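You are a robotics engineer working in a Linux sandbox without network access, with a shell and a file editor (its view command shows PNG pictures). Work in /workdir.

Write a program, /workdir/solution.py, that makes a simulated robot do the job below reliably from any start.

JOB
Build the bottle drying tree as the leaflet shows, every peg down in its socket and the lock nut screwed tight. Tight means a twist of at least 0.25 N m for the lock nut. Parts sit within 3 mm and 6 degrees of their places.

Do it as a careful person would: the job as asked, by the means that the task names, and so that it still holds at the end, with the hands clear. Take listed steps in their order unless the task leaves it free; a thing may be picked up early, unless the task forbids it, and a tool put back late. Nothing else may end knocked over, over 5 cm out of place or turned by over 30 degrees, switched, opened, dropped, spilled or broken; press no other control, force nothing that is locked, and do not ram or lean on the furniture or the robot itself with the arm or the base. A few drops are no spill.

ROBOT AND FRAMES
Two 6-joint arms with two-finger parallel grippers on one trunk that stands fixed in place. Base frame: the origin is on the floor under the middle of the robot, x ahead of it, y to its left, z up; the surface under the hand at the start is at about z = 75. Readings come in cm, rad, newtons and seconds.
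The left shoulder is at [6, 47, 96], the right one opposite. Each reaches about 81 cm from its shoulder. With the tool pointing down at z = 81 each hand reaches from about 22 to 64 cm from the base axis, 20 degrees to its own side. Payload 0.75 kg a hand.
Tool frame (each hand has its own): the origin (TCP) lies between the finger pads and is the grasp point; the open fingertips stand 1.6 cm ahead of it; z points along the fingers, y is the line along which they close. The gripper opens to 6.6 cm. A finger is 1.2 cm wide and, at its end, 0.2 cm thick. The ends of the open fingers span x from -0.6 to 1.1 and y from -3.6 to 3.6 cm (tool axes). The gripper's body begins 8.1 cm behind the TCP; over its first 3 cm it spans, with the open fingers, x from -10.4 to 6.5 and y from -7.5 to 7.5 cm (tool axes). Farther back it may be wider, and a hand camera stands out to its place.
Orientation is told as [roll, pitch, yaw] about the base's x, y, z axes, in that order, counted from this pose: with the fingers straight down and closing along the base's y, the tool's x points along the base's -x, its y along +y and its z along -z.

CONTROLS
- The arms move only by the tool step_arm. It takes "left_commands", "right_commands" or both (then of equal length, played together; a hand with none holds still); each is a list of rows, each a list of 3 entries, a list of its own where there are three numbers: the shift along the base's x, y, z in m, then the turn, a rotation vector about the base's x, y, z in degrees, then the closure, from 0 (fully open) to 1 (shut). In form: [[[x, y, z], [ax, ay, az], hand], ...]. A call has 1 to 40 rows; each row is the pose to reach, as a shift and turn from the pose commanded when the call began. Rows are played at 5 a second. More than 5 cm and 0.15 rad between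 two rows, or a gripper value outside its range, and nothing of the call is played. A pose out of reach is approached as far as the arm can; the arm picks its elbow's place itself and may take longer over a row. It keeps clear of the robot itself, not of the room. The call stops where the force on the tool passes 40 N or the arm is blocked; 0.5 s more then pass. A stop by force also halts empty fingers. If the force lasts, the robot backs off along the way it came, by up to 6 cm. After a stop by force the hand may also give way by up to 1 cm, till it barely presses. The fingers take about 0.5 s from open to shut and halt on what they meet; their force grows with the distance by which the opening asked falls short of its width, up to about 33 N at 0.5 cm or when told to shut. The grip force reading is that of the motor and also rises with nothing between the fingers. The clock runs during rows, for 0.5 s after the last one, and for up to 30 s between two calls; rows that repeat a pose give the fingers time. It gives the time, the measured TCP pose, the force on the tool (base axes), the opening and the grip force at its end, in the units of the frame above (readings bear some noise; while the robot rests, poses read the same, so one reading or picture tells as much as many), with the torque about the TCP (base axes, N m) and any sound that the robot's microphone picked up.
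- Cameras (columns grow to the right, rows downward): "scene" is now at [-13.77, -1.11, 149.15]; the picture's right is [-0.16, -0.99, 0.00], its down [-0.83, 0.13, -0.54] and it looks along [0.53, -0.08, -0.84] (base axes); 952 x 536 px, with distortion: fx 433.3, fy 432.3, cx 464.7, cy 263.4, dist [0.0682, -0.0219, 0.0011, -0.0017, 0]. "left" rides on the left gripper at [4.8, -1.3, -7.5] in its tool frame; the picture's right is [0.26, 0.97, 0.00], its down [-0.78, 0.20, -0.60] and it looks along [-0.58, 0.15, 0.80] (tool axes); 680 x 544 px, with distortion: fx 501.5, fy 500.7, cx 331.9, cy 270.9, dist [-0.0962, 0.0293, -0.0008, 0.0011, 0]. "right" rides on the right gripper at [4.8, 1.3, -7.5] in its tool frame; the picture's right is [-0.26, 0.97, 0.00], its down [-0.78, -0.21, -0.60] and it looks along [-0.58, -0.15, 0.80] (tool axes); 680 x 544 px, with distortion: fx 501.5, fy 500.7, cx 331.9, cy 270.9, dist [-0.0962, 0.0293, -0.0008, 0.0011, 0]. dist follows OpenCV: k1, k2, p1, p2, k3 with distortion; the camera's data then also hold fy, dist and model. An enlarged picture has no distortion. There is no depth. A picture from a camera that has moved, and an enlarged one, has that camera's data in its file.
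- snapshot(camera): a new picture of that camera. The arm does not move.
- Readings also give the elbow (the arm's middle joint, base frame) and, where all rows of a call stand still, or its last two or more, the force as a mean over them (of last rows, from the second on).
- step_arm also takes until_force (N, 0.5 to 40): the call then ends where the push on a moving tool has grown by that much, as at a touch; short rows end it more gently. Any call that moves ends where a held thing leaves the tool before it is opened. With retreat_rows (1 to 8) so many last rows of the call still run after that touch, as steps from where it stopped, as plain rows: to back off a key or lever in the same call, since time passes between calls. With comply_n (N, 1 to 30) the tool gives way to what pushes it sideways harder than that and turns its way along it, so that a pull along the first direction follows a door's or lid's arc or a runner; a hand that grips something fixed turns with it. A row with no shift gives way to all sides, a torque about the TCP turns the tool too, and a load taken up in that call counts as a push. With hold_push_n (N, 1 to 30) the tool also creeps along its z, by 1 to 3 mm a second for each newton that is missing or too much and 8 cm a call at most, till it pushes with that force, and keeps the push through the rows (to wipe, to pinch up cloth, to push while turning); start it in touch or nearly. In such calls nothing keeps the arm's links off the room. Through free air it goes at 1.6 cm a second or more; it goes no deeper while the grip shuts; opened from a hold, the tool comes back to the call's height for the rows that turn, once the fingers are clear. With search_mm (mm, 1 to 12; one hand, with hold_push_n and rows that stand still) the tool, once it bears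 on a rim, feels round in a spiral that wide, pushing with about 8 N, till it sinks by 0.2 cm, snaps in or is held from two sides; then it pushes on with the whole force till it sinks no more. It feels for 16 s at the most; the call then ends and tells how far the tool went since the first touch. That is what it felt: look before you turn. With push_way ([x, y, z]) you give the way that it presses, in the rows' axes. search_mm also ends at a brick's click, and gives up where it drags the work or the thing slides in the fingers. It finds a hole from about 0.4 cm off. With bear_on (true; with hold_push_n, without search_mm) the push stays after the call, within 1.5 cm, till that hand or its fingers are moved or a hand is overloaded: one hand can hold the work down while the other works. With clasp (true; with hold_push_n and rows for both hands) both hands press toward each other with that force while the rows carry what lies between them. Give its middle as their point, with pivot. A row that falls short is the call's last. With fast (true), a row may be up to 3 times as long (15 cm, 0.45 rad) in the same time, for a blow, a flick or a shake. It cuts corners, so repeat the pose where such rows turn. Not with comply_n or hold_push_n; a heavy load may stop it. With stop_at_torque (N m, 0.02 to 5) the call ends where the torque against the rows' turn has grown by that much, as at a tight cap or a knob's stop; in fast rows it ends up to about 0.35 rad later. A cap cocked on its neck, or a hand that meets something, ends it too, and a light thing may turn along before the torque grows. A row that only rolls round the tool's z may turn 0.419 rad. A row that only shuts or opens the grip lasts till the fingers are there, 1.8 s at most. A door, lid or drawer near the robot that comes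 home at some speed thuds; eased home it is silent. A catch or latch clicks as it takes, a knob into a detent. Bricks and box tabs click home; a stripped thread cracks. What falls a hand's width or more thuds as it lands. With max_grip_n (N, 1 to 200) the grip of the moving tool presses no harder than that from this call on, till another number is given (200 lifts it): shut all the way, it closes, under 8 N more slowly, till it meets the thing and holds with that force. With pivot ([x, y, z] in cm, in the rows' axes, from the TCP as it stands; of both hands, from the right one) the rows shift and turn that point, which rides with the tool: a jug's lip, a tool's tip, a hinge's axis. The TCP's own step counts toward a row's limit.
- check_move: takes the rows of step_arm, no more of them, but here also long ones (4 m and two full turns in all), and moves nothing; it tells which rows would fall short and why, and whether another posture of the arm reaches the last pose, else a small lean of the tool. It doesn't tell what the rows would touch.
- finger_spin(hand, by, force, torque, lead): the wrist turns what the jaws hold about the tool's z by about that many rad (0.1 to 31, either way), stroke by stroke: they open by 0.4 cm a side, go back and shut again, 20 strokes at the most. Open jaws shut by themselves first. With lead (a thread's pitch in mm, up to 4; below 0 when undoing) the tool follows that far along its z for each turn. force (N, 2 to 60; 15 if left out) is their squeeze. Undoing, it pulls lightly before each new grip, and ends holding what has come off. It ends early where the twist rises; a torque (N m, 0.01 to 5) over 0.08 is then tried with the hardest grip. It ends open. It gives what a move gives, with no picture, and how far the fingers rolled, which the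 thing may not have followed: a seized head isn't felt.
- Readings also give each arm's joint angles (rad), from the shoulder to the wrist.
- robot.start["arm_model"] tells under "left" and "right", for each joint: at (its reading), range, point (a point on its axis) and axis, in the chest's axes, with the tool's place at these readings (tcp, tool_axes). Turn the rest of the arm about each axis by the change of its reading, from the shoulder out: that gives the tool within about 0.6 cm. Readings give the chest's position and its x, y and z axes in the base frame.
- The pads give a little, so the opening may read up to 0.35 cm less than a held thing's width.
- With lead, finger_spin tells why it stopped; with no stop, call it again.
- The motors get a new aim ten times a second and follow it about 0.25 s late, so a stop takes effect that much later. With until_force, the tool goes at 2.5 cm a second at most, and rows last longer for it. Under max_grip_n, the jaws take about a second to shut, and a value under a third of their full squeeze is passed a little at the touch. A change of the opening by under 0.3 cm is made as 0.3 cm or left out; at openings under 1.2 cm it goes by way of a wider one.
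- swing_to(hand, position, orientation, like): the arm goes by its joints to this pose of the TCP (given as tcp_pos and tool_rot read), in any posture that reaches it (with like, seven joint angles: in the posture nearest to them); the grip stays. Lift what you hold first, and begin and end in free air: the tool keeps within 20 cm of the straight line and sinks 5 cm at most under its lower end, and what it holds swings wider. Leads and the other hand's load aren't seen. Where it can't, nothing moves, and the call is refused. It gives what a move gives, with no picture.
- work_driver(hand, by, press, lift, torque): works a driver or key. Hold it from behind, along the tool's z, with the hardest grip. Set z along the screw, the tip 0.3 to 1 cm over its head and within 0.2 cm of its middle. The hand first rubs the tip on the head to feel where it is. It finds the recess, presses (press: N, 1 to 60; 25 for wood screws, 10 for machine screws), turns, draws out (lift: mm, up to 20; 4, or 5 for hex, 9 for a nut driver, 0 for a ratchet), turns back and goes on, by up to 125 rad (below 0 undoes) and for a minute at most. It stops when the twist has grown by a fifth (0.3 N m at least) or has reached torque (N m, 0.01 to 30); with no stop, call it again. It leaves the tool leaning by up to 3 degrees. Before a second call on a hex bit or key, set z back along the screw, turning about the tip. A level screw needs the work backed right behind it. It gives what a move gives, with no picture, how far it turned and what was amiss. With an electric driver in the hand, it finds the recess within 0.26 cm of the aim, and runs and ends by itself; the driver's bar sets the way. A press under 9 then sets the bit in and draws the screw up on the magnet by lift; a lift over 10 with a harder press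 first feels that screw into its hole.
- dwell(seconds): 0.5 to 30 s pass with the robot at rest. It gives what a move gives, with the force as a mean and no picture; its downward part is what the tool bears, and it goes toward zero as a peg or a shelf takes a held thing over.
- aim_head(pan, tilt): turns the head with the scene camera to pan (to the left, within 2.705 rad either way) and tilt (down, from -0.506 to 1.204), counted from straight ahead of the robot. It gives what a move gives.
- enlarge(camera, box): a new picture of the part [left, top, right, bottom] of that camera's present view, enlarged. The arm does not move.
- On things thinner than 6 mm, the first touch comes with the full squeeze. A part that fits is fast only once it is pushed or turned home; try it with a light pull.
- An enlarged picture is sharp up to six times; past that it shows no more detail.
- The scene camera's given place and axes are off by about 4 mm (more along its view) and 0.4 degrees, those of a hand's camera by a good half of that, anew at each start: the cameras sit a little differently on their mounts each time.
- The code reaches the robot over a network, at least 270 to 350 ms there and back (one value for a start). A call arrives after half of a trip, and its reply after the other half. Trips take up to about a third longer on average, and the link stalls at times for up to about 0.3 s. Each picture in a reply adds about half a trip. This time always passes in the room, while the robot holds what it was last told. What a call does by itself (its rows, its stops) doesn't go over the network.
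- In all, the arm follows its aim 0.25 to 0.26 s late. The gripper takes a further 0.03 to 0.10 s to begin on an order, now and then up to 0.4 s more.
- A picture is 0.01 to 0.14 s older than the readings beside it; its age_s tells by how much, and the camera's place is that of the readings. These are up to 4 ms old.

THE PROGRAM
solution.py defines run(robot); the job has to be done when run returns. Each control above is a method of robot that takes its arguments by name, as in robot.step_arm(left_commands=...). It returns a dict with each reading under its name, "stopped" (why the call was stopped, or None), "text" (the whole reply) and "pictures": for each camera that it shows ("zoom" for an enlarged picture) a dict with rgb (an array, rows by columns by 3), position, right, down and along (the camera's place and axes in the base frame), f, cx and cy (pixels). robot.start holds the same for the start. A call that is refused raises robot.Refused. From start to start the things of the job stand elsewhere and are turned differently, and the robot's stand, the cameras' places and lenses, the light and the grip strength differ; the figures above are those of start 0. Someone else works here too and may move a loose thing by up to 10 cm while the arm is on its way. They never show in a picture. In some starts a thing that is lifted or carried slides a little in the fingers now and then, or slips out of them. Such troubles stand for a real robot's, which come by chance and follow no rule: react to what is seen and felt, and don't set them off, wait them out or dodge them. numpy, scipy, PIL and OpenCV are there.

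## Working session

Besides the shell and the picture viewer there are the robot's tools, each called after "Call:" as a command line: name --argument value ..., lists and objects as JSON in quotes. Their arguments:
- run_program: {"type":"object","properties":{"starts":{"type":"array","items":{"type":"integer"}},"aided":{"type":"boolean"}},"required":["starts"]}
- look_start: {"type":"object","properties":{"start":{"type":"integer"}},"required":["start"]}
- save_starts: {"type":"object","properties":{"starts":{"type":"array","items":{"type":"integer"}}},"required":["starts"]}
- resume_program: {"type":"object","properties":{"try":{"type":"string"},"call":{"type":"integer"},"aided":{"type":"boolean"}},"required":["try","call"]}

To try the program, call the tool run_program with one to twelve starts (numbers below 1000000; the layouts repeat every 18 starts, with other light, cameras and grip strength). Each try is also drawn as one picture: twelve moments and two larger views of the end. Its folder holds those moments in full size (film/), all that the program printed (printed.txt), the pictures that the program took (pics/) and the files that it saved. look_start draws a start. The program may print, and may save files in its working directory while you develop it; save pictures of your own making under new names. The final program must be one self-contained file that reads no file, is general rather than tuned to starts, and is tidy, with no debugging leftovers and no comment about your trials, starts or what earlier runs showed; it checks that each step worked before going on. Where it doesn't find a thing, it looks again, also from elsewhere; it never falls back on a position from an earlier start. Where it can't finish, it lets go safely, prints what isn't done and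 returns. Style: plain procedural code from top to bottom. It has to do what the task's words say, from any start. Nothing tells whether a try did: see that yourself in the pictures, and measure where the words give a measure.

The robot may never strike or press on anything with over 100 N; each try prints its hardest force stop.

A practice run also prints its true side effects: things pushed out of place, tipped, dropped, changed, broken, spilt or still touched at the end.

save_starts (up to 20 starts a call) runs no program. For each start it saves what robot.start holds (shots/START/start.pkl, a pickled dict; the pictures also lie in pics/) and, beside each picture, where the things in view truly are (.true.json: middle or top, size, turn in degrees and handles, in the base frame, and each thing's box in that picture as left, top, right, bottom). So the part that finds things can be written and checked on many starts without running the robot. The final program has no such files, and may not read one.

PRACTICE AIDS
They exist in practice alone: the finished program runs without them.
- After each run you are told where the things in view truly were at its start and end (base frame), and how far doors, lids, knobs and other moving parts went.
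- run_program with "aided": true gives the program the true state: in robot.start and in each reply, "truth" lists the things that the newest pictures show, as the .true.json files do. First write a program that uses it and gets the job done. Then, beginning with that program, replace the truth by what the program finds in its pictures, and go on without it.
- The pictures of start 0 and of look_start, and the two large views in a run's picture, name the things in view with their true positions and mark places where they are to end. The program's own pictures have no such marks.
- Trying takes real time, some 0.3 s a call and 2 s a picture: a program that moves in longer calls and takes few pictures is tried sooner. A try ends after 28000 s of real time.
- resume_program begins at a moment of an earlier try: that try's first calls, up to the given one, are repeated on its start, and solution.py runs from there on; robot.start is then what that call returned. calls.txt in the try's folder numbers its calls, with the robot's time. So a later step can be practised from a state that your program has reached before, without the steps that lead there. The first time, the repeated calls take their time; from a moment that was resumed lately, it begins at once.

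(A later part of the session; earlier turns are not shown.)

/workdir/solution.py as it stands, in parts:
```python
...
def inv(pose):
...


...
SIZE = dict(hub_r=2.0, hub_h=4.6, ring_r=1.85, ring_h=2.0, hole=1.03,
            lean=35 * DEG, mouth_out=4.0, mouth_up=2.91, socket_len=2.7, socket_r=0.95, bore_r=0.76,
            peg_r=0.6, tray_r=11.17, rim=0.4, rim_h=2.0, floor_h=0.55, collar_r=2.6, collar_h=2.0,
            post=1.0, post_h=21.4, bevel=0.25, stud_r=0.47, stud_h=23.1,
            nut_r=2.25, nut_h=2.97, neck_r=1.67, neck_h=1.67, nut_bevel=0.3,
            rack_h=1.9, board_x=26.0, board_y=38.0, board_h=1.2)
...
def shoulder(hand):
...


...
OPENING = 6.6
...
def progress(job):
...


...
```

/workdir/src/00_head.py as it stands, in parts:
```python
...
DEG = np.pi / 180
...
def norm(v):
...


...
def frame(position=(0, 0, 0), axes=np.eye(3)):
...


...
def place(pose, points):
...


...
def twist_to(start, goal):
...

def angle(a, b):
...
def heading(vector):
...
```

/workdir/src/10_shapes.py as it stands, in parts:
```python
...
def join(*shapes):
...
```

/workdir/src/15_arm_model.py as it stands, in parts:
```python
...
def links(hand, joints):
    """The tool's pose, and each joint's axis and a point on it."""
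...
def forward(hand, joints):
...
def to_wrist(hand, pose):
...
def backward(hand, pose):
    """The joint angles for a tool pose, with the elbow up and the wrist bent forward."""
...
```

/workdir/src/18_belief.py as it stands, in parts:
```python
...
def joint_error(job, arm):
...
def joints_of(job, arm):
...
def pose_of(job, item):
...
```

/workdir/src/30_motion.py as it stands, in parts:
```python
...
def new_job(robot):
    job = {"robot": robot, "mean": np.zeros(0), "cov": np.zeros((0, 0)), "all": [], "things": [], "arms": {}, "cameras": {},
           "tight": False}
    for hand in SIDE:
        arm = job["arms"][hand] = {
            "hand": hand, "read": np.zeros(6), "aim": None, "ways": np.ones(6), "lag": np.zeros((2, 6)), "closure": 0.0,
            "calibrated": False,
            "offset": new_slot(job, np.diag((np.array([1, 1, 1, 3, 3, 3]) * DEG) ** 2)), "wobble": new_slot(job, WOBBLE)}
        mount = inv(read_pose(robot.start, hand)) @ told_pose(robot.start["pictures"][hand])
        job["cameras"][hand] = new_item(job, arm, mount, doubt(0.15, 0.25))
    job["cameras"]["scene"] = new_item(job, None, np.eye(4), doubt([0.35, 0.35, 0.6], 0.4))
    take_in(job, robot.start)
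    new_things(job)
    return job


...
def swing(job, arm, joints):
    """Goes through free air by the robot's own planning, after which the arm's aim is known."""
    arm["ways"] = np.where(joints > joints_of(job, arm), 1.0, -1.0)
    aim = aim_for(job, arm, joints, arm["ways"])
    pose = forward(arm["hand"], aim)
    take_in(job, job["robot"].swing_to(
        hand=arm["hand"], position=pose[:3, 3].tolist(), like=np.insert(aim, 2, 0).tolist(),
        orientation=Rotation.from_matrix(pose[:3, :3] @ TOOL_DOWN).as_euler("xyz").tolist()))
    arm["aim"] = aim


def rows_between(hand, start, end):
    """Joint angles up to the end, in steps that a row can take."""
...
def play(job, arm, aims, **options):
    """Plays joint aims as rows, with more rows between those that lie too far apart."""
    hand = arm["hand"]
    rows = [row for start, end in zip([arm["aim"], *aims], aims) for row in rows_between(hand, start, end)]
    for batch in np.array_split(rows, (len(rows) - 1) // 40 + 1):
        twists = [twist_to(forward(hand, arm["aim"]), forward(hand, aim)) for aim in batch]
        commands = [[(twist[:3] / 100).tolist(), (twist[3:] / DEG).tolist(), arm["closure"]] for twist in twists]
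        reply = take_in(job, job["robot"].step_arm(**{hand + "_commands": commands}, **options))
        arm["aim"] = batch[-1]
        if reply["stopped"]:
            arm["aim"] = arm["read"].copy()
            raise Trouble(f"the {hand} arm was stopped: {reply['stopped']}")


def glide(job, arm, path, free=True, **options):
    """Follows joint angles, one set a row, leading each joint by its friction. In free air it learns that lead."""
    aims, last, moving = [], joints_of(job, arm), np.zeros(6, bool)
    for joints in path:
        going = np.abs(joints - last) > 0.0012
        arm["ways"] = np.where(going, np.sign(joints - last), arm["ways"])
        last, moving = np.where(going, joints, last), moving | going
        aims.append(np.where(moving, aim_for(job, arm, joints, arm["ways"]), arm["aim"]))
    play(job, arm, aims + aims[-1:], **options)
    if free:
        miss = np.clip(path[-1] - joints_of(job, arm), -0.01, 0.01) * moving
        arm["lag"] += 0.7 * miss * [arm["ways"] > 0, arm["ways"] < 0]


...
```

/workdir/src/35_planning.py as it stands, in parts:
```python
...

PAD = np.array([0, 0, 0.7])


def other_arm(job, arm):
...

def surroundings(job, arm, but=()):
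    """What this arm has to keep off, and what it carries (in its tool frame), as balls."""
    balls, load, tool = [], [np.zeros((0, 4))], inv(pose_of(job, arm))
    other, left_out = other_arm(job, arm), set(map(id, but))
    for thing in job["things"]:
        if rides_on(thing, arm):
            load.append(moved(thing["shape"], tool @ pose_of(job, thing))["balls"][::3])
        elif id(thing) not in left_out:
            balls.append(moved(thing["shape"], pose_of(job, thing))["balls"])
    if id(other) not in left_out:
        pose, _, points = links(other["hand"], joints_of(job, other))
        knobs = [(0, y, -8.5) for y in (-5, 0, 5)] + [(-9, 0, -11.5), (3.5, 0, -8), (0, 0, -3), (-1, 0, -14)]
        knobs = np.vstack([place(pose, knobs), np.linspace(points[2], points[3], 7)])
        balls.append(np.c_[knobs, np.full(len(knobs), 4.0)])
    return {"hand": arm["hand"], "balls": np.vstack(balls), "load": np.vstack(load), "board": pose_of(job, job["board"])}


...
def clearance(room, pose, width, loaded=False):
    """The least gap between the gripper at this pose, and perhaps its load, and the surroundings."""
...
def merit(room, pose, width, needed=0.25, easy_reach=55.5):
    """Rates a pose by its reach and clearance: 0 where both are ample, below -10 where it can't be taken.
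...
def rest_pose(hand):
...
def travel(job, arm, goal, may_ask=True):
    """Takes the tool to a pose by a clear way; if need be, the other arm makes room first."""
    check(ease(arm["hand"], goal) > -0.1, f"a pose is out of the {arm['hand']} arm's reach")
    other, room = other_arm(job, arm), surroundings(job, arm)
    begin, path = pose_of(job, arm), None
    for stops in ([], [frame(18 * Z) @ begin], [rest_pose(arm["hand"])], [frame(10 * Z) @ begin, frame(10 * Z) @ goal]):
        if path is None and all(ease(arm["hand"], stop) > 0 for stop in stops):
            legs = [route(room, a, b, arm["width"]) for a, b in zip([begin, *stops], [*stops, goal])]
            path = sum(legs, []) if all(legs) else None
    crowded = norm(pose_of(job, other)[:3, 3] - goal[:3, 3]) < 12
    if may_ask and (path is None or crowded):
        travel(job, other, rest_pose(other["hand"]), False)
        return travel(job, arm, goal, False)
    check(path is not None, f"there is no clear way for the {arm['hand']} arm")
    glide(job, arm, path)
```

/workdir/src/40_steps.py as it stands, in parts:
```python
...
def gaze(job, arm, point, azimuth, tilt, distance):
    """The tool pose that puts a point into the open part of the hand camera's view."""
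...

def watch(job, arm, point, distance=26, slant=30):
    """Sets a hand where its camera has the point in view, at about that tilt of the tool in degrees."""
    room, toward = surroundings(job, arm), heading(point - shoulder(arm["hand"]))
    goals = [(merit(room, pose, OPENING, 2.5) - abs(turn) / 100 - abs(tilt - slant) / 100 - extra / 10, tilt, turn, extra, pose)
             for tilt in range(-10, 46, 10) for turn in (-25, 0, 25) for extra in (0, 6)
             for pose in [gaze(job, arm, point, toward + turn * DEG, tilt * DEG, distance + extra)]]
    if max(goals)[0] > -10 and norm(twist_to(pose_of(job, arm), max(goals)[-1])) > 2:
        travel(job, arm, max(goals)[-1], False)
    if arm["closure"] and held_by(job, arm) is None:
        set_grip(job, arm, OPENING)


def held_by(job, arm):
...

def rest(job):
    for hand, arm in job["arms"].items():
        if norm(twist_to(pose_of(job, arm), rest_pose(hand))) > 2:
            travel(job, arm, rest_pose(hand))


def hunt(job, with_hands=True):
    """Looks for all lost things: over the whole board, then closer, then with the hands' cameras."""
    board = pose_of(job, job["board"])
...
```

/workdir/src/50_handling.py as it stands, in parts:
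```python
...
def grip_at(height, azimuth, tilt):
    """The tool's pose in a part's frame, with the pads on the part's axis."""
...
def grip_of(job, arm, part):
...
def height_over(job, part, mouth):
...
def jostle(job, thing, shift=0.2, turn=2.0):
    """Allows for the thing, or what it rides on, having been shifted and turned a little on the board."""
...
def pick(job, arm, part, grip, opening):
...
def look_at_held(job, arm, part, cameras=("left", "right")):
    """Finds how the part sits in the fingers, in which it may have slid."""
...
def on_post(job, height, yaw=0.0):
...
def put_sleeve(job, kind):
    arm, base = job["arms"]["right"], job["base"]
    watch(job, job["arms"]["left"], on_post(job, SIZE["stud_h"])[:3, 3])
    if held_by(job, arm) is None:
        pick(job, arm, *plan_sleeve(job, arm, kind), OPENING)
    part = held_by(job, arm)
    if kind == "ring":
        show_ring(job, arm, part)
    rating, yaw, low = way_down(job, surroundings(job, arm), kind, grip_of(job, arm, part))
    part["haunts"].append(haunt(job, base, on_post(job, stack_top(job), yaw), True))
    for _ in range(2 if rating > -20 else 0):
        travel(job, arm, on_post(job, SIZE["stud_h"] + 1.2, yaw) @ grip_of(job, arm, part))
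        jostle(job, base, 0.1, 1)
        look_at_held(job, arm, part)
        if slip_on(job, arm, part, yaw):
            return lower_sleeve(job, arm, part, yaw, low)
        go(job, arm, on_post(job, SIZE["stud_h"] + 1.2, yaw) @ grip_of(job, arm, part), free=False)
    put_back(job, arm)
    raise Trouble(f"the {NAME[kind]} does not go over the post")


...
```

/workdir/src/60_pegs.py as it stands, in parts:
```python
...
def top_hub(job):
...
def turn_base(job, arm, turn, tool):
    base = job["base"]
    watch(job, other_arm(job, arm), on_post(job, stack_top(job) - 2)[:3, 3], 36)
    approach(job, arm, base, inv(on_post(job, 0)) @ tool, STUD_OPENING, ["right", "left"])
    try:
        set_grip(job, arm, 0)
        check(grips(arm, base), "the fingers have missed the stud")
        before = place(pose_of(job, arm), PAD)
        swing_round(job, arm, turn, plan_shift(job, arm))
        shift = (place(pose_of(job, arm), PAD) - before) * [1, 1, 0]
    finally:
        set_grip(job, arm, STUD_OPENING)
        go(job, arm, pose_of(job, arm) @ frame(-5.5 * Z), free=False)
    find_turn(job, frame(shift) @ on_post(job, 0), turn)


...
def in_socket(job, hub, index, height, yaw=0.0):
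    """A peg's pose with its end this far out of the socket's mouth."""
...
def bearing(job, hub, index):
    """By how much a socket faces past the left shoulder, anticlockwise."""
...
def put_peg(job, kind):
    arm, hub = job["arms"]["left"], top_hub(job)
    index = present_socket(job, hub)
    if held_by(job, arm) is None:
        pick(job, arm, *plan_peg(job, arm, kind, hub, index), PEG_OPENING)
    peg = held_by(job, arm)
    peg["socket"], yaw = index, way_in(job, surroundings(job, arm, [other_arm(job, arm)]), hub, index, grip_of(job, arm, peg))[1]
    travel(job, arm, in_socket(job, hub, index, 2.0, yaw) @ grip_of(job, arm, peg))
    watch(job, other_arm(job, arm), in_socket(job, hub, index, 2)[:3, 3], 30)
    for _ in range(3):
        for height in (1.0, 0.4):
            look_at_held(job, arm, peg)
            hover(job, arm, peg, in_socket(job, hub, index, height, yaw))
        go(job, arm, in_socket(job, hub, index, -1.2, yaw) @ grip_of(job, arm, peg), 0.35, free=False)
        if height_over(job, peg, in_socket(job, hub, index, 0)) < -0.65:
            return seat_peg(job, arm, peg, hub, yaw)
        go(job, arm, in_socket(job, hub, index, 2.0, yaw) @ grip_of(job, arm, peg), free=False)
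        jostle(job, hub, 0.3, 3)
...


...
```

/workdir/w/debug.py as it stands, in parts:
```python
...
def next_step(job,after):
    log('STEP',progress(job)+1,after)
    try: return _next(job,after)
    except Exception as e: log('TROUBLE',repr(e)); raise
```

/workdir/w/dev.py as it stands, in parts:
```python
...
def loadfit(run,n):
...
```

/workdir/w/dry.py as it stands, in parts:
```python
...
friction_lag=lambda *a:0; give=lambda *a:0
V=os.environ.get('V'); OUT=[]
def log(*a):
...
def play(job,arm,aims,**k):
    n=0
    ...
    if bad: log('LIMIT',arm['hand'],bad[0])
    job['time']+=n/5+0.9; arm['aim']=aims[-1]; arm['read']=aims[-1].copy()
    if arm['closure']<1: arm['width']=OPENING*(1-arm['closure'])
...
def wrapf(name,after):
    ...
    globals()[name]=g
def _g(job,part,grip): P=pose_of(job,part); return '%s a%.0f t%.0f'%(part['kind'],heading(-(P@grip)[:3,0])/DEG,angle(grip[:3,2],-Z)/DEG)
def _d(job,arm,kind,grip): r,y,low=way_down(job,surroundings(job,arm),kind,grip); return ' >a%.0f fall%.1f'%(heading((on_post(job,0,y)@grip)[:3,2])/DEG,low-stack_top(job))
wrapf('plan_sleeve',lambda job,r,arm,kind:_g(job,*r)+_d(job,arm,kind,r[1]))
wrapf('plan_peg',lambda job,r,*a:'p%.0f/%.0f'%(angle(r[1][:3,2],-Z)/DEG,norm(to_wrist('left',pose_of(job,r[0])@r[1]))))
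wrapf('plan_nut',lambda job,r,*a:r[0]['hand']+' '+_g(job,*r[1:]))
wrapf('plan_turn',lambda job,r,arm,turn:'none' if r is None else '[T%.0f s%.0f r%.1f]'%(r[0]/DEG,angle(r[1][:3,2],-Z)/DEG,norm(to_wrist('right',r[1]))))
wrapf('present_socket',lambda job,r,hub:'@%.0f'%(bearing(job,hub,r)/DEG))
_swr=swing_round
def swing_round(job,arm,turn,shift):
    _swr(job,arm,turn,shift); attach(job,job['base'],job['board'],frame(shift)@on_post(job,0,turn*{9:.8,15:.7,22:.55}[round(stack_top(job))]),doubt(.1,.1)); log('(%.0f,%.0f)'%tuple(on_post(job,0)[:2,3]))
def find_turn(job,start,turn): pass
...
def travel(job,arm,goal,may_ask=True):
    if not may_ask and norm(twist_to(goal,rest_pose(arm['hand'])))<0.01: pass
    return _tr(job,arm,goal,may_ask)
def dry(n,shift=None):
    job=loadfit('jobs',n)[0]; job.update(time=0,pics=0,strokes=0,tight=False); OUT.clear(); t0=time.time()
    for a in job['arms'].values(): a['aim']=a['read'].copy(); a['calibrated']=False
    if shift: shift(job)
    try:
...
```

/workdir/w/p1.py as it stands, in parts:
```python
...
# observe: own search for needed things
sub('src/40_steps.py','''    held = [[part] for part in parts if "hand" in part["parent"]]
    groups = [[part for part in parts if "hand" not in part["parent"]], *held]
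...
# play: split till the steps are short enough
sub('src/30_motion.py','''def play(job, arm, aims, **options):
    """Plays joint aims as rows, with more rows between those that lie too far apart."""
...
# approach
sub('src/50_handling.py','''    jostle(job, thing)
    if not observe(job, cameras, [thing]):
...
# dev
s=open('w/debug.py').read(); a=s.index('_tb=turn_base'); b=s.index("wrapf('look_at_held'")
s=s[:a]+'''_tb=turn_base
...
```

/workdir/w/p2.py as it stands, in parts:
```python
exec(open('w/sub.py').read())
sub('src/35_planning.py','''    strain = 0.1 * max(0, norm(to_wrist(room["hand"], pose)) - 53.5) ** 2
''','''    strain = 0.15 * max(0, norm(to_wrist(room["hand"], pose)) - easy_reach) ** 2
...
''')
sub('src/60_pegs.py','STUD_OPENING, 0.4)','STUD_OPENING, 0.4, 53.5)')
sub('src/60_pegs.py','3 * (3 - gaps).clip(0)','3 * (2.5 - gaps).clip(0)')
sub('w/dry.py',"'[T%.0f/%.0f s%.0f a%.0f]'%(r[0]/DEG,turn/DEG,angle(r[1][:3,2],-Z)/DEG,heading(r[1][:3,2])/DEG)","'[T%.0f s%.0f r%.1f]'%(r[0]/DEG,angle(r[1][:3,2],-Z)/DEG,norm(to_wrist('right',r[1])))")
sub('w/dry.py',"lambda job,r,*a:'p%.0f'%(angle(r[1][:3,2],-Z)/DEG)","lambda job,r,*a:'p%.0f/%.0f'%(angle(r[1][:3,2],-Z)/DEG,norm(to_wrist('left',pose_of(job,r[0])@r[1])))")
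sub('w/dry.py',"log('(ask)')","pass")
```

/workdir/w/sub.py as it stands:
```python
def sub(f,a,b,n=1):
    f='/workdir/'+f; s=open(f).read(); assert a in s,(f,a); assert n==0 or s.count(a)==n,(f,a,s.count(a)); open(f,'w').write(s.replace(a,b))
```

```bash
cd /workdir; export OMP_NUM_THREADS=1; cat > w/t4.py <<'E'
exec(open('w/dev.py').read())
job=loadfit('027_start20',39)[0]; arm=job['arms']['left']; peg=held_by(job,arm); hub=top_hub(job); i=peg['socket']
room=surroundings(job,arm,[other_arm(job,arm)]); grip=grip_of(job,arm,peg)
print('now',backward('left',pose_of(job,arm)),norm(to_wrist('left',pose_of(job,arm))),angle(pose_of(job,arm)[:3,2],-Z)/DEG, on_post(job,0)[:3,3])
for tilt in (0,10,20):
  grip=grip_at(10.3,0,tilt*DEG); print('tilt',tilt)
  for yaw in np.arange(0,360,30):
    T=[in_socket(job,hub,i,h,yaw*DEG)@grip for h in (-2.3,2.5)]
    print('  ',yaw,'merit',np.array([merit(room,t,3.0) for t in T]),'r',np.array([norm(to_wrist('left',t)) for t in T]),'gap %.1f'%min(clearance(room,t,3.0) for t in T),backward('left',T[0]),'slope %.0f'%(angle(T[0][:3,2],-Z)/DEG))
    if tilt==0 and yaw>30: break
E
python3 w/t4.py
```

```text
now [ 0.73  0.64  1.23  0.75  0.76 -1.87] 52.666917234810946 45.79403284162575 [ 52.23 -11.    76.5 ]
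tilt 0
   0 merit [-20.16 -20.1 ] r [54.83 53.09] gap 5.2 [0.87 0.74 1.07 0.1  0.72 2.97] slope 35
   30 merit [-0.54 -0.57] r [54.83 53.09] gap 4.7 [ 0.87  0.74  1.07  0.1   0.72 -2.79] slope 35
   60 merit [-0.06 -0.04] r [54.83 53.09] gap 3.9 [ 0.87  0.74  1.07  0.1   0.72 -2.27] slope 35
tilt 10
   0 merit [-20.63 -20.56] r [58.23 56.58] gap 3.4 [0.87 0.88 0.76 0.05 1.07 3.01] slope 25
   30 merit [-1.77 -1.  ] r [58.02 56.36] gap 4.2 [ 0.84  0.87  0.78  0.17  1.05 -2.84] slope 27
   60 merit [-0.47 -0.03] r [57.03 55.33] gap 3.6 [ 0.81  0.83  0.88  0.29  0.95 -2.42] slope 31
   90 merit [-0.07 -0.02] r [55.49 53.75] gap 4.5 [ 0.8   0.78  1.02  0.39  0.81 -2.  ] slope 36
   120 merit [-0.1  -0.08] r [53.8 52. ] gap 4.1 [ 0.8   0.72  1.15  0.45  0.64 -1.55] slope 41
   150 merit [-0.33 -0.26] r [52.4  50.56] gap 4.3 [ 0.83  0.69  1.25  0.42  0.5  -1.01] slope 44
   180 merit [-0.7  -0.54] r [51.72 49.85] gap 5.0 [ 0.86  0.67  1.29  0.22  0.41 -0.3 ] slope 45
   210 merit [-0.59 -0.47] r [51.96 50.1 ] gap 4.3 [ 0.9   0.67  1.28 -0.06  0.43  0.51] slope 44
   240 merit [-0.22 -0.18] r [53.05 51.22] gap 4.1 [ 0.92  0.7   1.2  -0.22  0.54  1.18] slope 41
   270 merit [-0.06 -0.05] r [54.65 52.88] gap 4.5 [ 0.93  0.74  1.09 -0.23  0.71  1.7 ] slope 36
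   300 merit [-0.19 -0.03] r [56.32 54.6 ] gap 3.6 [ 0.93  0.79  0.95 -0.16  0.87  2.15] slope 31
   330 merit [-0.81 -0.12] r [57.62 55.94] gap 3.5 [ 0.9   0.85  0.82 -0.06  1.    2.58] slope 27
tilt 20
   0 merit [-24.04 -20.81] r [61.79 60.15] gap 2.6 [0.88 1.15 0.2  0.03 1.53 3.04] slope 15
   30 merit [-23.65  -4.03] r [61.39 59.75] gap 3.9 [ 0.82  1.16  0.2   0.22  1.51 -2.82] slope 20
   60 merit [-3.39 -0.96] r [59.53 57.83] gap 3.0 [ 0.77  0.99  0.57  0.4   1.25 -2.47] slope 30
   90 merit [-0.31 -0.04] r [56.6  54.81] gap 4.3 [ 0.74  0.84  0.93  0.6   0.95 -2.18] slope 40
   120 merit [-0.08 -0.07] r [53.28 51.38] gap 4.2 [ 0.75  0.74  1.19  0.81  0.66 -1.9 ] slope 48
   150 merit [-0.8  -0.65] r [50.47 48.46] gap 4.1 [ 0.79  0.67  1.37  1.01  0.39 -1.6 ] slope 53
   180 merit [-21.37 -21.09] r [49.06 46.99] gap 4.8 [ 0.85  0.64  1.45  0.85  0.14 -0.92] slope 55
   210 merit [-20.82 -20.58] r [49.56 47.51] gap 4.2 [ 0.93  0.64  1.42 -0.7   0.2   1.15] slope 53
   240 merit [-0.4  -0.34] r [51.78 49.82] gap 4.2 [ 0.98  0.69  1.29 -0.7   0.47  1.66] slope 48
   270 merit [-0.07 -0.03] r [54.97 53.12] gap 4.3 [ 1.    0.77  1.06 -0.53  0.77  1.97] slope 40
   300 merit [-1.28 -0.19] r [58.19 56.45] gap 3.0 [ 0.98  0.89  0.76 -0.34  1.08  2.28] slope 30
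   330 merit [-22.9   -2.27] r [60.64 58.98] gap 1.9 [ 0.94  1.15  0.2  -0.16  1.48  2.61] slope 20
```

```bash
cd /workdir; cat > w/p3.py <<'E'
exec(open('w/sub.py').read())
sub('src/30_motion.py','''        if reply["stopped"]:
            arm["aim"] = arm["read"].copy()
''','''        if reply["stopped"]:
            for each in job["arms"].values():
                each.update(aim=each["read"].copy(), aim_known=False)
''')
sub('src/30_motion.py','''    arm["aim"] = aim


def rows_between''','''    arm.update(aim=aim, aim_known=True)


def rows_between''')
sub('src/30_motion.py','    if free:\n','    if free and arm["aim_known"]:\n')
sub('src/30_motion.py','''"closure": 0.0,
            "calibrated": False,''','''"closure": 0.0,
            "aim_known": False, "calibrated": False,''')
sub('src/35_planning.py','''def surroundings(job, arm, but=()):''','''def arm_points(hand, joints):
    """The middles of the balls of ARM_RADIUS that cover a hand and its forearm."""
    pose, _, points = links(hand, joints)
    knobs = [(0, y, -8.5) for y in (-5, 0, 5)] + [(-9, 0, -11.5), (3.5, 0, -8), (0, 0, -3), (-1, 0, -14)]
    return np.vstack([place(pose, knobs), np.linspace(points[2], points[3], 7)])


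def surroundings(job, arm, but=()):''')
sub('src/35_planning.py','''        pose, _, points = links(other["hand"], joints_of(job, other))
        knobs = [(0, y, -8.5) for y in (-5, 0, 5)] + [(-9, 0, -11.5), (3.5, 0, -8), (0, 0, -3), (-1, 0, -14)]
        knobs = np.vstack([place(pose, knobs), np.linspace(points[2], points[3], 7)])
        balls.append(np.c_[knobs, np.full(len(knobs), 4.0)])
''','''        points = arm_points(other["hand"], joints_of(job, other))
        balls.append(np.c_[points, np.full(len(points), ARM_RADIUS)])
''')
sub('src/35_planning.py','PAD = np.array([0, 0, 0.7])\n','PAD = np.array([0, 0, 0.7])\nARM_RADIUS = 4.0\n')
sub('src/35_planning.py','''    crowded = norm(pose_of(job, other)[:3, 3] - goal[:3, 3]) < 12
    if may_ask and (path is None or crowded):
''','''    beside = arm_points(other["hand"], joints_of(job, other))
    if may_ask and (path is None or min(cdist(arm_points(arm["hand"], joints), beside).min() for joints in path) < 2 * ARM_RADIUS + 4):
''')
sub('src/40_steps.py','''def rest(job):
    for hand, arm in job["arms"].items():
        if norm(twist_to(pose_of(job, arm), rest_pose(hand))) > 2:
            travel(job, arm, rest_pose(hand))
''','''def rest(job):
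    """Takes both hands aside; there an arm that has been stopped gets a known aim again."""
    for hand, arm in job["arms"].items():
        if norm(twist_to(pose_of(job, arm), rest_pose(hand))) > 2:
            travel(job, arm, rest_pose(hand))
        if not arm["aim_known"]:
            swing(job, arm, backward(hand, rest_pose(hand)))
''')
sub('src/60_pegs.py','''    if held_by(job, arm) is None:
        pick(job, arm, *plan_peg''','''    watch(job, other_arm(job, arm), in_socket(job, hub, index, 2)[:3, 3], 30)
    if held_by(job, arm) is None:
        pick(job, arm, *plan_peg''')
sub('w/dry.py','''    job['time']+=n/5+0.9;''','''    o=other_arm(job,arm); B=arm_points(o['hand'],joints_of(job,o)); g=min(cdist(arm_points(arm['hand'],a+joint_error(job,arm)),B).min() for a in aims)-8
    if g<5 and not (OUT and OUT[-1].startswith('<')): log('<%s %.1f %s>'%(arm['hand'],g,'/'.join(f.name for f in traceback.extract_stack()[-6:-2] if f.name not in('g','travel','glide'))))
    job['time']+=n/5+0.9;''')
sub('w/dry.py',"V=os.environ.get('V')","import traceback\nV=os.environ.get('V')")
sub('w/dry.py',"a['calibrated']=False","a['calibrated']=False; a['aim_known']=True")
sub('w/dry.py',"<0.01: pass","<0.01: log('(ask %s)'%arm['hand'])")
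sub('w/dry.py',"'[T%.0f s%.0f r%.1f]'%(r[0]/DEG,angle(r[1][:3,2],-Z)/DEG,norm(to_wrist('right',r[1])))","'T'")
sub('w/dry.py',"; log('(%.0f,%.0f)'%tuple(on_post(job,0)[:2,3]))","")
E
python3 w/p3.py; export OMP_NUM_THREADS=1; (python3 w/dry.py 2 9 0 > w/o1.txt 2>&1 & python3 w/dry.py 6 8 3 > w/o2.txt 2>&1; wait); cat w/o1.txt w/o2.txt
```

```text
2 sim 2027 pics 213 strokes 18 cpu 12 | ring a-14 t55 >a68 fall3.6 show14 red a93 t40 >a43 fall4.8 T <right 4.8 present_socket/turn_base/go> @2 <right 4.9 put_peg/watch> p5/55 T <right 4.8 swing_round/swing_round/bear/bear> @22 <right 2.4 put_peg/watch> p5/56 (ask right) T <right 2.9 present_socket/turn_base/go> T <left 3.6 turn_base/watch> @1 p10/57 T <right 4.9 swing_round/swing_round/bear/bear> @3 <right 3.4 put_peg/watch> p15/57 ring a-31 t40 >a11 fall1.3 show15 (ask left) green a85 t35 >a41 fall0.2 <right 4.2 next_step/put_sleeve> T @6 p20/55 T <right 4.5 swing_round/swing_round/bear/bear> @19 <right 3.9 put_peg/watch> p20/56 T <right 4.5 swing_round/swing_round/bear/bear> @32 <right 3.9 put_peg/watch> p25/56 <left 4.2 next_step/put_peg> T <right 4.5 swing_round/swing_round/bear/bear> T <right 3.7 present_socket/turn_base/approach> (ask left) <left 4.0 > @6 p30/56 ring a76 t40 >a68 fall0.2 show15 red a39 t35 >a43 fall0.1 <right 4.5 next_step/put_sleeve> T @16 p10/46 T <right 4.5 present_socket/turn_base/go> T @14 p10/48 T <right 4.5 present_socket/turn_base/go> T @14 p10/50 T <right 4.5 present_socket/turn_base/go> T @14 p10/44 right nut a0 t40 <right 2.1 put_nut/press/bear/bear> (ask right) <right 0.6 > (ask left) right t40 <right 3.6 tighten_nut/run_nut_down/bear/bear>
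9 sim 1820 pics 203 strokes 18 cpu 12 | ring a-32 t55 >a20 fall3.6 show14 (ask left) red a120 t40 >a45 fall4.8 <right 4.5 next_step/put_sleeve> T <right 4.8 present_socket/turn_base/go> @2 <right 4.9 put_peg/watch> p0/46 T <right 3.7 swing_round/swing_round/bear/bear> @6 <right 1.3 put_peg/watch> p0/47 <left 4.5 next_step/put_peg> T <left 4.5 turn_base/watch> @10 <right 1.2 put_peg/watch> p0/49 T <right 2.9 swing_round/swing_round/bear/bear> @12 <right 0.2 put_peg/watch> p0/51 <left 5.0 put_sleeve/watch> ring a85 t40 >a17 fall1.3 show15 (ask left) green a96 t30 >a47 fall0.2 <right 4.6 next_step/put_sleeve> @-32 p0/51 T @7 p0/52 T @20 p0/54 T @33 p0/56 ring a125 t30 >a53 fall0.2 show19 <right 5.0 next_step/put_sleeve> red a45 t30 >a68 fall0.1 <right 4.4 next_step/put_sleeve> @-12 p0/43 T @24 p0/38 T T @17 p0/40 T T @14 p0/36 right nut a90 t40 <right 2.8 put_nut/press/bear/bear> (ask right) <right 1.5 > (ask left) right t40 <right 4.3 tighten_nut/run_nut_down/bear/bear>
0 sim 1985 pics 211 strokes 18 cpu 13 | ring a-75 t55 >a10 fall3.6 show14 (ask left) red a-107 t35 >a45 fall6.4 <right 4.7 next_step/put_sleeve> T <right 4.9 swing_round/swing_round/bear/bear> @0 <right 4.1 put_peg/watch> p0/50 T <right 3.3 present_socket/turn_base/go> @2 <right 3.6 put_peg/watch> p0/55 T <right 3.3 present_socket/turn_base/go> @4 <right 3.6 put_peg/watch> p0/52 T <right 3.3 present_socket/turn_base/go> @6 <right 3.6 put_peg/watch> p0/54 <left 4.4 next_step/put_peg> ring a47 t40 >a12 fall1.3 show15 (ask left) green a62 t35 >a42 fall0.2 <right 4.5 next_step/put_sleeve> T @7 p5/55 T <right 4.8 present_socket/turn_base/go> @19 p5/55 T <right 4.8 present_socket/turn_base/go> @32 p10/55 T <right 4.8 present_socket/turn_base/go> T <right 4.8 present_socket/turn_base/approach> @6 p15/56 ring a-93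 t25 >a47 fall0.8 show19 <right 4.1 next_step/put_sleeve> red a119 t35 >a42 fall0.1 <right 4.4 next_step/put_sleeve> T @16 p0/44 T T @14 p0/47 T T @14 p0/41 T <right 3.5 present_socket/turn_base/go> T <left 4.5 turn_base/watch> @14 p0/50 right nut a1 t30 <right 2.2 put_nut/press/bear/bear> (ask right) <right 0.9 > (ask left) right t40 <right 4.3 tighten_nut/run_nut_down/bear/bear>
6 sim 2023 pics 213 strokes 18 cpu 14 | ring a-20 t60 >a69 fall0.1 show14 red a-44 t40 >a44 fall4.8 T <right 4.8 present_socket/turn_base/go> @2 <right 4.9 put_peg/watch> p5/55 T <right 3.1 present_socket/turn_base/go> @30 <right 3.2 put_peg/watch> p5/56 (ask right) T <right 4.8 swing_round/swing_round/bear/bear> T <left 3.0 turn_base/watch> @1 p10/56 T <right 4.3 swing_round/swing_round/bear/bear> @3 <right 2.9 put_peg/watch> p15/56 ring a-86 t40 >a71 fall1.3 show15 green a-36 t35 >a41 fall0.2 <right 4.2 next_step/put_sleeve> T @6 p15/57 T <right 4.5 swing_round/swing_round/bear/bear> @19 <right 3.7 put_peg/watch> p20/56 T <right 4.5 swing_round/swing_round/bear/bear> @32 <right 3.7 put_peg/watch> p25/56 <left 4.2 next_step/put_peg> T <right 4.5 swing_round/swing_round/bear/bear> T <left 4.4 turn_base/watch> @6 p30/56 ring a-30 t30 >a39 fall0.2 show19 (ask left) red a45 t35 >a44 fall0.1 <right 4.5 next_step/put_sleeve> T @16 p5/45 T T @14 p5/47 T T @14 p5/49 T T @13 p5/52 right nut a15 t40 <right 2.2 put_nut/press/bear/bear> (ask right) <right 0.8 > (ask left) right t40 <right 3.7 tighten_nut/run_nut_down/bear/bear>
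8 sim 1996 pics 211 strokes 18 cpu 13 | ring a74 t55 >a69 fall3.6 show14 red a-42 t40 >a44 fall4.8 <right 4.4 next_step/put_sleeve> T @2 p0/53 <left 4.3 next_step/put_peg> T <left 4.3 turn_base/watch> @5 <right 1.8 put_peg/watch> p0/55 T <right 2.8 present_socket/turn_base/go> @7 <right 3.1 put_peg/watch> p5/55 T <right 2.8 present_socket/turn_base/go> @9 <right 3.1 put_peg/watch> p5/56 <left 3.6 put_sleeve/watch> ring a-8 t40 >a17 fall1.3 show15 (ask left) green a28 t35 >a47 fall0.2 <right 4.8 next_step/put_sleeve> T @7 p10/55 T <right 4.5 present_socket/turn_base/go> @20 <right 4.6 put_peg/watch> p10/56 T <right 4.5 present_socket/turn_base/go> @33 <right 4.7 put_peg/watch> p15/56 <left 4.8 next_step/put_peg> T <right 4.5 present_socket/turn_base/go> T <right 4.5 present_socket/turn_base/approach> @6 p20/56 ring a139 t25 >a39 fall0.2 show19 (ask left) red a-39 t25 >a44 fall0.1 <right 4.1 next_step/put_sleeve> T @18 p0/44 T T @15 p0/46 T T @14 p0/51 T <right 3.5 present_socket/turn_base/go> T <left 4.5 turn_base/watch> @14 p0/48 right nut a45 t50 <right 2.3 put_nut/press/bear/bear> (ask right) <right 0.6 > (ask left) right t40 <right 4.3 tighten_nut/run_nut_down/bear/bear>
3 sim 1998 pics 211 strokes 18 cpu 14 | ring a-69 t55 >a0 fall3.6 (2s) <right 4.8 pick/approach> (ask left) show14 red a-45 t30 >a45 fall6.4 T <right 4.4 swing_round/swing_round/bear/bear> @-0 <right 3.4 put_peg/watch> p0/52 T <right 4.9 swing_round/swing_round/bear/bear> @0 <right 3.5 put_peg/watch> p0/54 <left 4.8 next_step/put_peg> T <left 4.9 turn_base/watch> @2 <right 4.0 put_peg/watch> p5/55 T <right 4.1 present_socket/turn_base/go> @3 <right 4.2 put_peg/watch> p5/55 <left 4.6 put_sleeve/watch> ring a-52 t40 >a80 fall1.3 show15 green a75 t30 >a40 fall0.2 (ask left) T @6 p10/55 T <right 4.8 present_socket/turn_base/go>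 @19 p15/55 T <right 4.8 present_socket/turn_base/go> @32 p15/56 <left 4.9 next_step/put_peg/hover/go> T <right 4.8 present_socket/turn_base/go> T <right 4.8 present_socket/turn_base/approach> @6 p25/55 ring a-61 t30 >a37 fall0.2 show19 (ask left) red a-67 t35 >a42 fall0.1 <right 4.4 next_step/put_sleeve> T @16 p0/44 T T @14 p0/47 T T @14 p0/50 T T @13 p0/53 right nut a105 t40 <right 2.9 put_nut/press/bear/bear> (ask right) <right 1.5 > (ask left) right t40 <right 4.3 tighten_nut/run_nut_down/bear/bear>
```

```bash
cd /workdir; export OMP_NUM_THREADS=1; cat > w/t5.py <<'E'
exec(open('w/dev.py').read())
M=np.loadtxt('runs/027_start20/motion.txt')
r=M[(M[:,1]==1)&(M[:,0]<521)][-1]; l=M[(M[:,1]==-1)&(M[:,0]>519)][0]; l2=M[(M[:,1]==-1)&(M[:,0]>555)][0]
qr=r[9:15]+r[-6:]
for x in (l,l2):
    ql=x[9:15]+x[-6:]; A=arm_points('left',ql); B=arm_points('right',qr); D=cdist(A,B); i,j=np.unravel_index(D.argmin(),D.shape)
    print(x[0],forward('left',ql)[:3,3],'gap',D.min()-8,i,j,A[i],B[j])
    room={'hand':'left','balls':np.c_[B,np.full(len(B),4.)],'load':np.zeros((0,4)),'board':frame([50,0,76])}; print(clearance(room,forward('left',ql),1.1))
# closest pairs in 026
for s in (0,1,3,4,5,8,9,10,12):
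    M=np.loadtxt(f'runs/026_start{s}/motion.txt'); q={}; G=[]
    for x in M:
        q[x[1]]=x[9:15]+x[-6:]
        if len(q)==2: G.append(cdist(arm_points('left',q[-1]),arm_points('right',q[1])).min()-8)
    print(s,np.sort(G)[:6])
E
python3 w/t5.py
```

```text
527.0 [42.26 -3.58 94.04] gap -6.772570020508229 3 2 [ 41.3   -1.76 108.5 ] [ 41.93  -2.17 109.47]
-5.605346170321756
559.5 [42.24 -3.75 95.05] gap -6.743514026826804 3 2 [ 40.68  -2.26 109.5 ] [ 41.93  -2.17 109.47]
-5.557737910291748
0 [-5.11 -4.85 -4.24 -1.69  0.82  1.29]
1 [-4.8  -2.14 -1.32 -0.78 -0.66 -0.45]
3 [-4.94 -3.14 -1.06  0.17  1.35  2.52]
4 [-4.64 -1.17 -0.47 -0.41 -0.1   0.38]
5 [-1.56 -1.37 -1.19 -0.81  0.08  0.75]
8 [-5.59 -4.94 -3.14  0.91  1.09  1.16]
9 [-5.57 -1.58 -1.57 -1.55 -1.48 -1.31]
10 [-1.48 -1.41 -1.02 -1.   -0.96 -0.09]
12 [-4.49 -1.11 -1.07 -0.81 -0.35 -0.05]
```

```bash
cd /workdir; export OMP_NUM_THREADS=1; python3 - <<'E'
exec(open('w/sub.py').read())
sub('src/35_planning.py','''    beside = arm_points(other["hand"], joints_of(job, other))
    if may_ask and (path is None or min(cdist(arm_points(arm["hand"], joints), beside).min() for joints in path) < 2 * ARM_RADIUS + 4):
''','''    if may_ask and (path is None or min(gap_between(job, arm, joints) for joints in path) < 1.5):
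''')
sub('src/35_planning.py','''def surroundings(job, arm, but=()):''','''def gap_between(job, arm, joints):
    """The gap between the two arms, with this one at these joint angles."""
    other = other_arm(job, arm)
    return cdist(arm_points(arm["hand"], joints), arm_points(other["hand"], joints_of(job, other))).min() - 2 * ARM_RADIUS


def surroundings(job, arm, but=()):''')
sub('w/dry.py','if g<5 and','if g<1.5 and')
sub('w/dry.py',"""'%s a%.0f t%.0f'%(part['kind'],heading(-(P@grip)[:3,0])/DEG,angle(grip[:3,2],-Z)/DEG)""","part['kind']")
sub('w/dry.py',"_g(job,*r)+_d(job,arm,kind,r[1])","_g(job,*r)")
sub('w/dry.py',"'p%.0f/%.0f'%(angle(r[1][:3,2],-Z)/DEG,norm(to_wrist('left',pose_of(job,r[0])@r[1])))","'p%.0f'%(angle(r[1][:3,2],-Z)/DEG)")
sub('w/dry.py',"wrapf('present_socket',lambda job,r,hub:'@%.0f'%(bearing(job,hub,r)/DEG))\n","")
E
(python3 w/dry.py 2 9 0 1 4 5 > w/o1.txt 2>&1 & python3 w/dry.py 6 8 3 7 10 11 > w/o2.txt 2>&1; wait); cat w/o1.txt w/o2.txt | sed 's/show[0-9]* //g'
```

```text
2 sim 2009 pics 213 strokes 18 cpu 12 | ring red T p5 T p5 T T p10 T p15 ring (ask left) green T p20 T p20 T p25 T T p30 ring red T p10 T T p10 T T p10 T T p10 right nut <right 0.1 dry/next_step/put_nut/go> (ask right) <right 0.6 > (ask left) right t40
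9 sim 1795 pics 203 strokes 18 cpu 11 | ring red T p0 T <right 0.5 put_peg/present_socket/turn_base/go> p0 T <right 0.4 put_peg/present_socket/turn_base/go> p0 T <right -0.5 put_peg/present_socket/turn_base/go> p0 ring green p0 T p0 T p0 T p0 ring red p0 T p0 T T p0 T T p0 right nut <right 1.2 dry/next_step/put_nut/go> right t40
0 sim 1985 pics 211 strokes 18 cpu 12 | ring (ask left) red T p0 T p0 T p0 T p0 ring (ask left) green T p5 T p5 T p10 T T p15 ring red T p0 T T p0 T T p0 T T p0 right nut <right 0.2 dry/next_step/put_nut/go> (ask right) <right 0.9 > (ask left) right t40
1 sim 1943 pics 211 strokes 18 cpu 11 | ring red T p0 T p0 T p0 T p0 ring green T p0 T p0 T p5 T T p10 ring red T p0 T T p0 T T p0 T T p0 right nut <right 1.2 dry/next_step/put_nut/go> right t40
4 sim 1946 pics 211 strokes 18 cpu 12 | ring red T p0 T <right 0.1 put_peg/present_socket/turn_base/go> p0 T p0 T p0 ring green T p0 T p0 T p5 T T p10 ring red T p0 T T p0 T T p0 T T p0 right nut <right 1.1 dry/next_step/put_nut/go> right t40
5 sim 1933 pics 211 strokes 18 cpu 12 | ring red T p0 T p0 T p0 T p0 ring green T p0 T p0 T p5 T T p5 ring red T p0 T T p0 T T p0 T T p0 right nut <right 0.7 dry/next_step/put_nut/go> right t40
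6 sim 2000 pics 213 strokes 18 cpu 13 | ring red T p5 T p5 T T p10 T p15 ring green T p15 T p20 T p25 T T p30 ring red T p5 T T p5 T T p5 T T p5 right nut <right 0.2 dry/next_step/put_nut/go> (ask right) <right 0.8 > (ask left) right t40
8 sim 1969 pics 211 strokes 18 cpu 12 | ring red T p0 T <right 1.3 put_peg/present_socket/turn_base/go> p0 T p5 T p5 ring green T p10 T p10 T p15 T T p20 ring red T p0 T T p0 T T p0 T T p0 right nut <right 0.1 dry/next_step/put_nut/go> (ask right) <right 0.6 > (ask left) right t40
3 sim 1958 pics 211 strokes 18 cpu 13 | ring red T p0 T p0 T p5 T p5 ring green T p10 T p15 T p15 T T p25 ring red T p0 T T p0 T T p0 T T p0 right nut <right 1.2 dry/next_step/put_nut/go> right t40
7 sim 1950 pics 211 strokes 18 cpu 12 | ring (ask left) red T p0 T p0 T p0 T p0 ring green T p0 T p0 T p5 T T p5 ring red T p0 T T p0 T T p0 T T p0 right nut <right 0.1 dry/next_step/put_nut/go> (ask right) <right 0.9 > (ask left) right t40
10 sim 1929 pics 211 strokes 18 cpu 12 | ring red T p0 T p0 T p0 T p0 ring green T p0 T p0 T p5 T T p5 ring red T p0 T T p0 T T p0 T T p0 right nut <right 1.2 dry/next_step/put_nut/go> right t40
11 sim 1992 pics 211 strokes 18 cpu 12 | ring (ask left) red T p0 T <right 1.2 put_peg/present_socket/turn_base/go> p0 T p5 T p5 ring green T p10 T p10 T p15 T T p20 ring red T p0 T T p0 T T p0 T T p0 right nut <right 0.1 dry/next_step/put_nut/go> (ask right) <right 0.5 > (ask left) right t40
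```

```bash
cd /workdir; export OMP_NUM_THREADS=1; python3 - <<'E'
exec(open('w/sub.py').read())
sub('src/40_steps.py','''    room, toward = surroundings(job, arm), heading(point - shoulder(arm["hand"]))
    goals = [(merit(room, pose, OPENING, 2.5) - abs(turn) / 100 - abs(tilt - slant) / 100 - extra / 10, tilt, turn, extra, pose)
             for tilt in range(-10, 46, 10) for turn in (-25, 0, 25) for extra in (0, 6)
             for pose in [gaze(job, arm, point, toward + turn * DEG, tilt * DEG, distance + extra)]]
    if max(goals)[0] > -10 and norm(twist_to(pose_of(job, arm), max(goals)[-1])) > 2:
        travel(job, arm, max(goals)[-1], False)
''','''    room, toward, goals = surroundings(job, arm), heading(point - shoulder(arm["hand"])), []
    for tilt, turn, extra in itertools.product(range(-10, 46, 10), (-25, 0, 25), (0, 6)):
        pose = gaze(job, arm, point, toward + turn * DEG, tilt * DEG, distance + extra)
        rating = merit(room, pose, OPENING, 2.5) - abs(turn) / 100 - abs(tilt - slant) / 100 - extra / 10
        goals.append((rating + 0.4 * is_at(job, arm, pose), len(goals), pose))
    rating, _, pose = max(goals)
    if rating > -10 and not is_at(job, arm, pose):
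        travel(job, arm, pose, False)
''')
sub('src/40_steps.py','''def watch(job''','''def is_at(job, arm, pose):
    return norm(twist_to(pose_of(job, arm), pose)) < 2


def watch(job''')
sub('src/40_steps.py','if norm(twist_to(pose_of(job, arm), rest_pose(hand))) > 2:','if not is_at(job, arm, rest_pose(hand)):')
sub('src/50_handling.py','''        jostle(job, base, 0.1, 1)
''','''        watch(job, other_arm(job, arm), on_post(job, SIZE["stud_h"])[:3, 3])
        jostle(job, base, 0.1, 1)
''')
sub('src/50_handling.py','''    watch(job, job["arms"]["left"], on_post''','''    watch(job, other_arm(job, arm), on_post''')
sub('src/60_pegs.py','''        if height_over(job, peg, in_socket(job, hub, index, 0)) < -0.65:
            return seat_peg''','''        jostle(job, hub, 0.1, 1)
        look_at_held(job, arm, peg)
        end = place(inv(in_socket(job, hub, index, 0)), pose_of(job, peg)[:3, 3])
        if norm(end[:2]) < 0.6 and end[2] < -0.65:
            return seat_peg''')
sub('w/debug.py',"    log('STEP',progress(job)+1,after)\n","    log('STEP',progress(job)+1,after)\n    if job['reply']['time_s']>3300: print('CAP'); job['tight']=True; return\n")
E
(python3 w/dry.py 2 0 > w/o1.txt 2>&1 & python3 w/dry.py 7 11 > w/o2.txt 2>&1; wait); cat w/o1.txt w/o2.txt | sed 's/show[0-9]* //g'; ./build.sh w/debug.py; cp -r src bak/src_g; python3 -m pyflakes solution.py 2>/dev/null | head; df -h /workdir | tail -1
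```

```text
2 sim 2021 pics 237 strokes 18 cpu 11 | ring red T p5 T p5 T T p10 T p15 ring (ask left) green T p20 T p20 T p25 T T p30 ring red T p10 T T p10 T T p10 T T p10 right nut <right 0.1 dry/next_step/put_nut/go> (ask right) <right 0.6 > (ask left) right t40
0 sim 1997 pics 235 strokes 18 cpu 12 | ring (ask left) red T p0 T p0 T p0 T p0 ring (ask left) green T p5 T p5 T p10 T T p15 ring red T p0 T T p0 T T p0 T T p0 right nut <right 0.2 dry/next_step/put_nut/go> (ask right) <right 0.9 > (ask left) right t40
7 sim 1961 pics 235 strokes 18 cpu 12 | ring (ask left) red T p0 T p0 T p0 T p0 ring green T p0 T p0 T p5 T T p5 ring red T p0 T T p0 T T p0 T T p0 right nut <right 0.1 dry/next_step/put_nut/go> (ask right) <right 0.9 > (ask left) right t40
11 sim 2004 pics 235 strokes 18 cpu 12 | ring (ask left) red T p0 T <right 1.2 put_peg/present_socket/turn_base/go> p0 T p5 T p5 ring green T p10 T p10 T p15 T T p20 ring red T p0 T T p0 T T p0 T T p0 right nut <right 0.1 dry/next_step/put_nut/go> (ask right) <right 0.5 > (ask left) right t40
2090 solution.py
/dev/vda        252G   11G   71G  13% /
```

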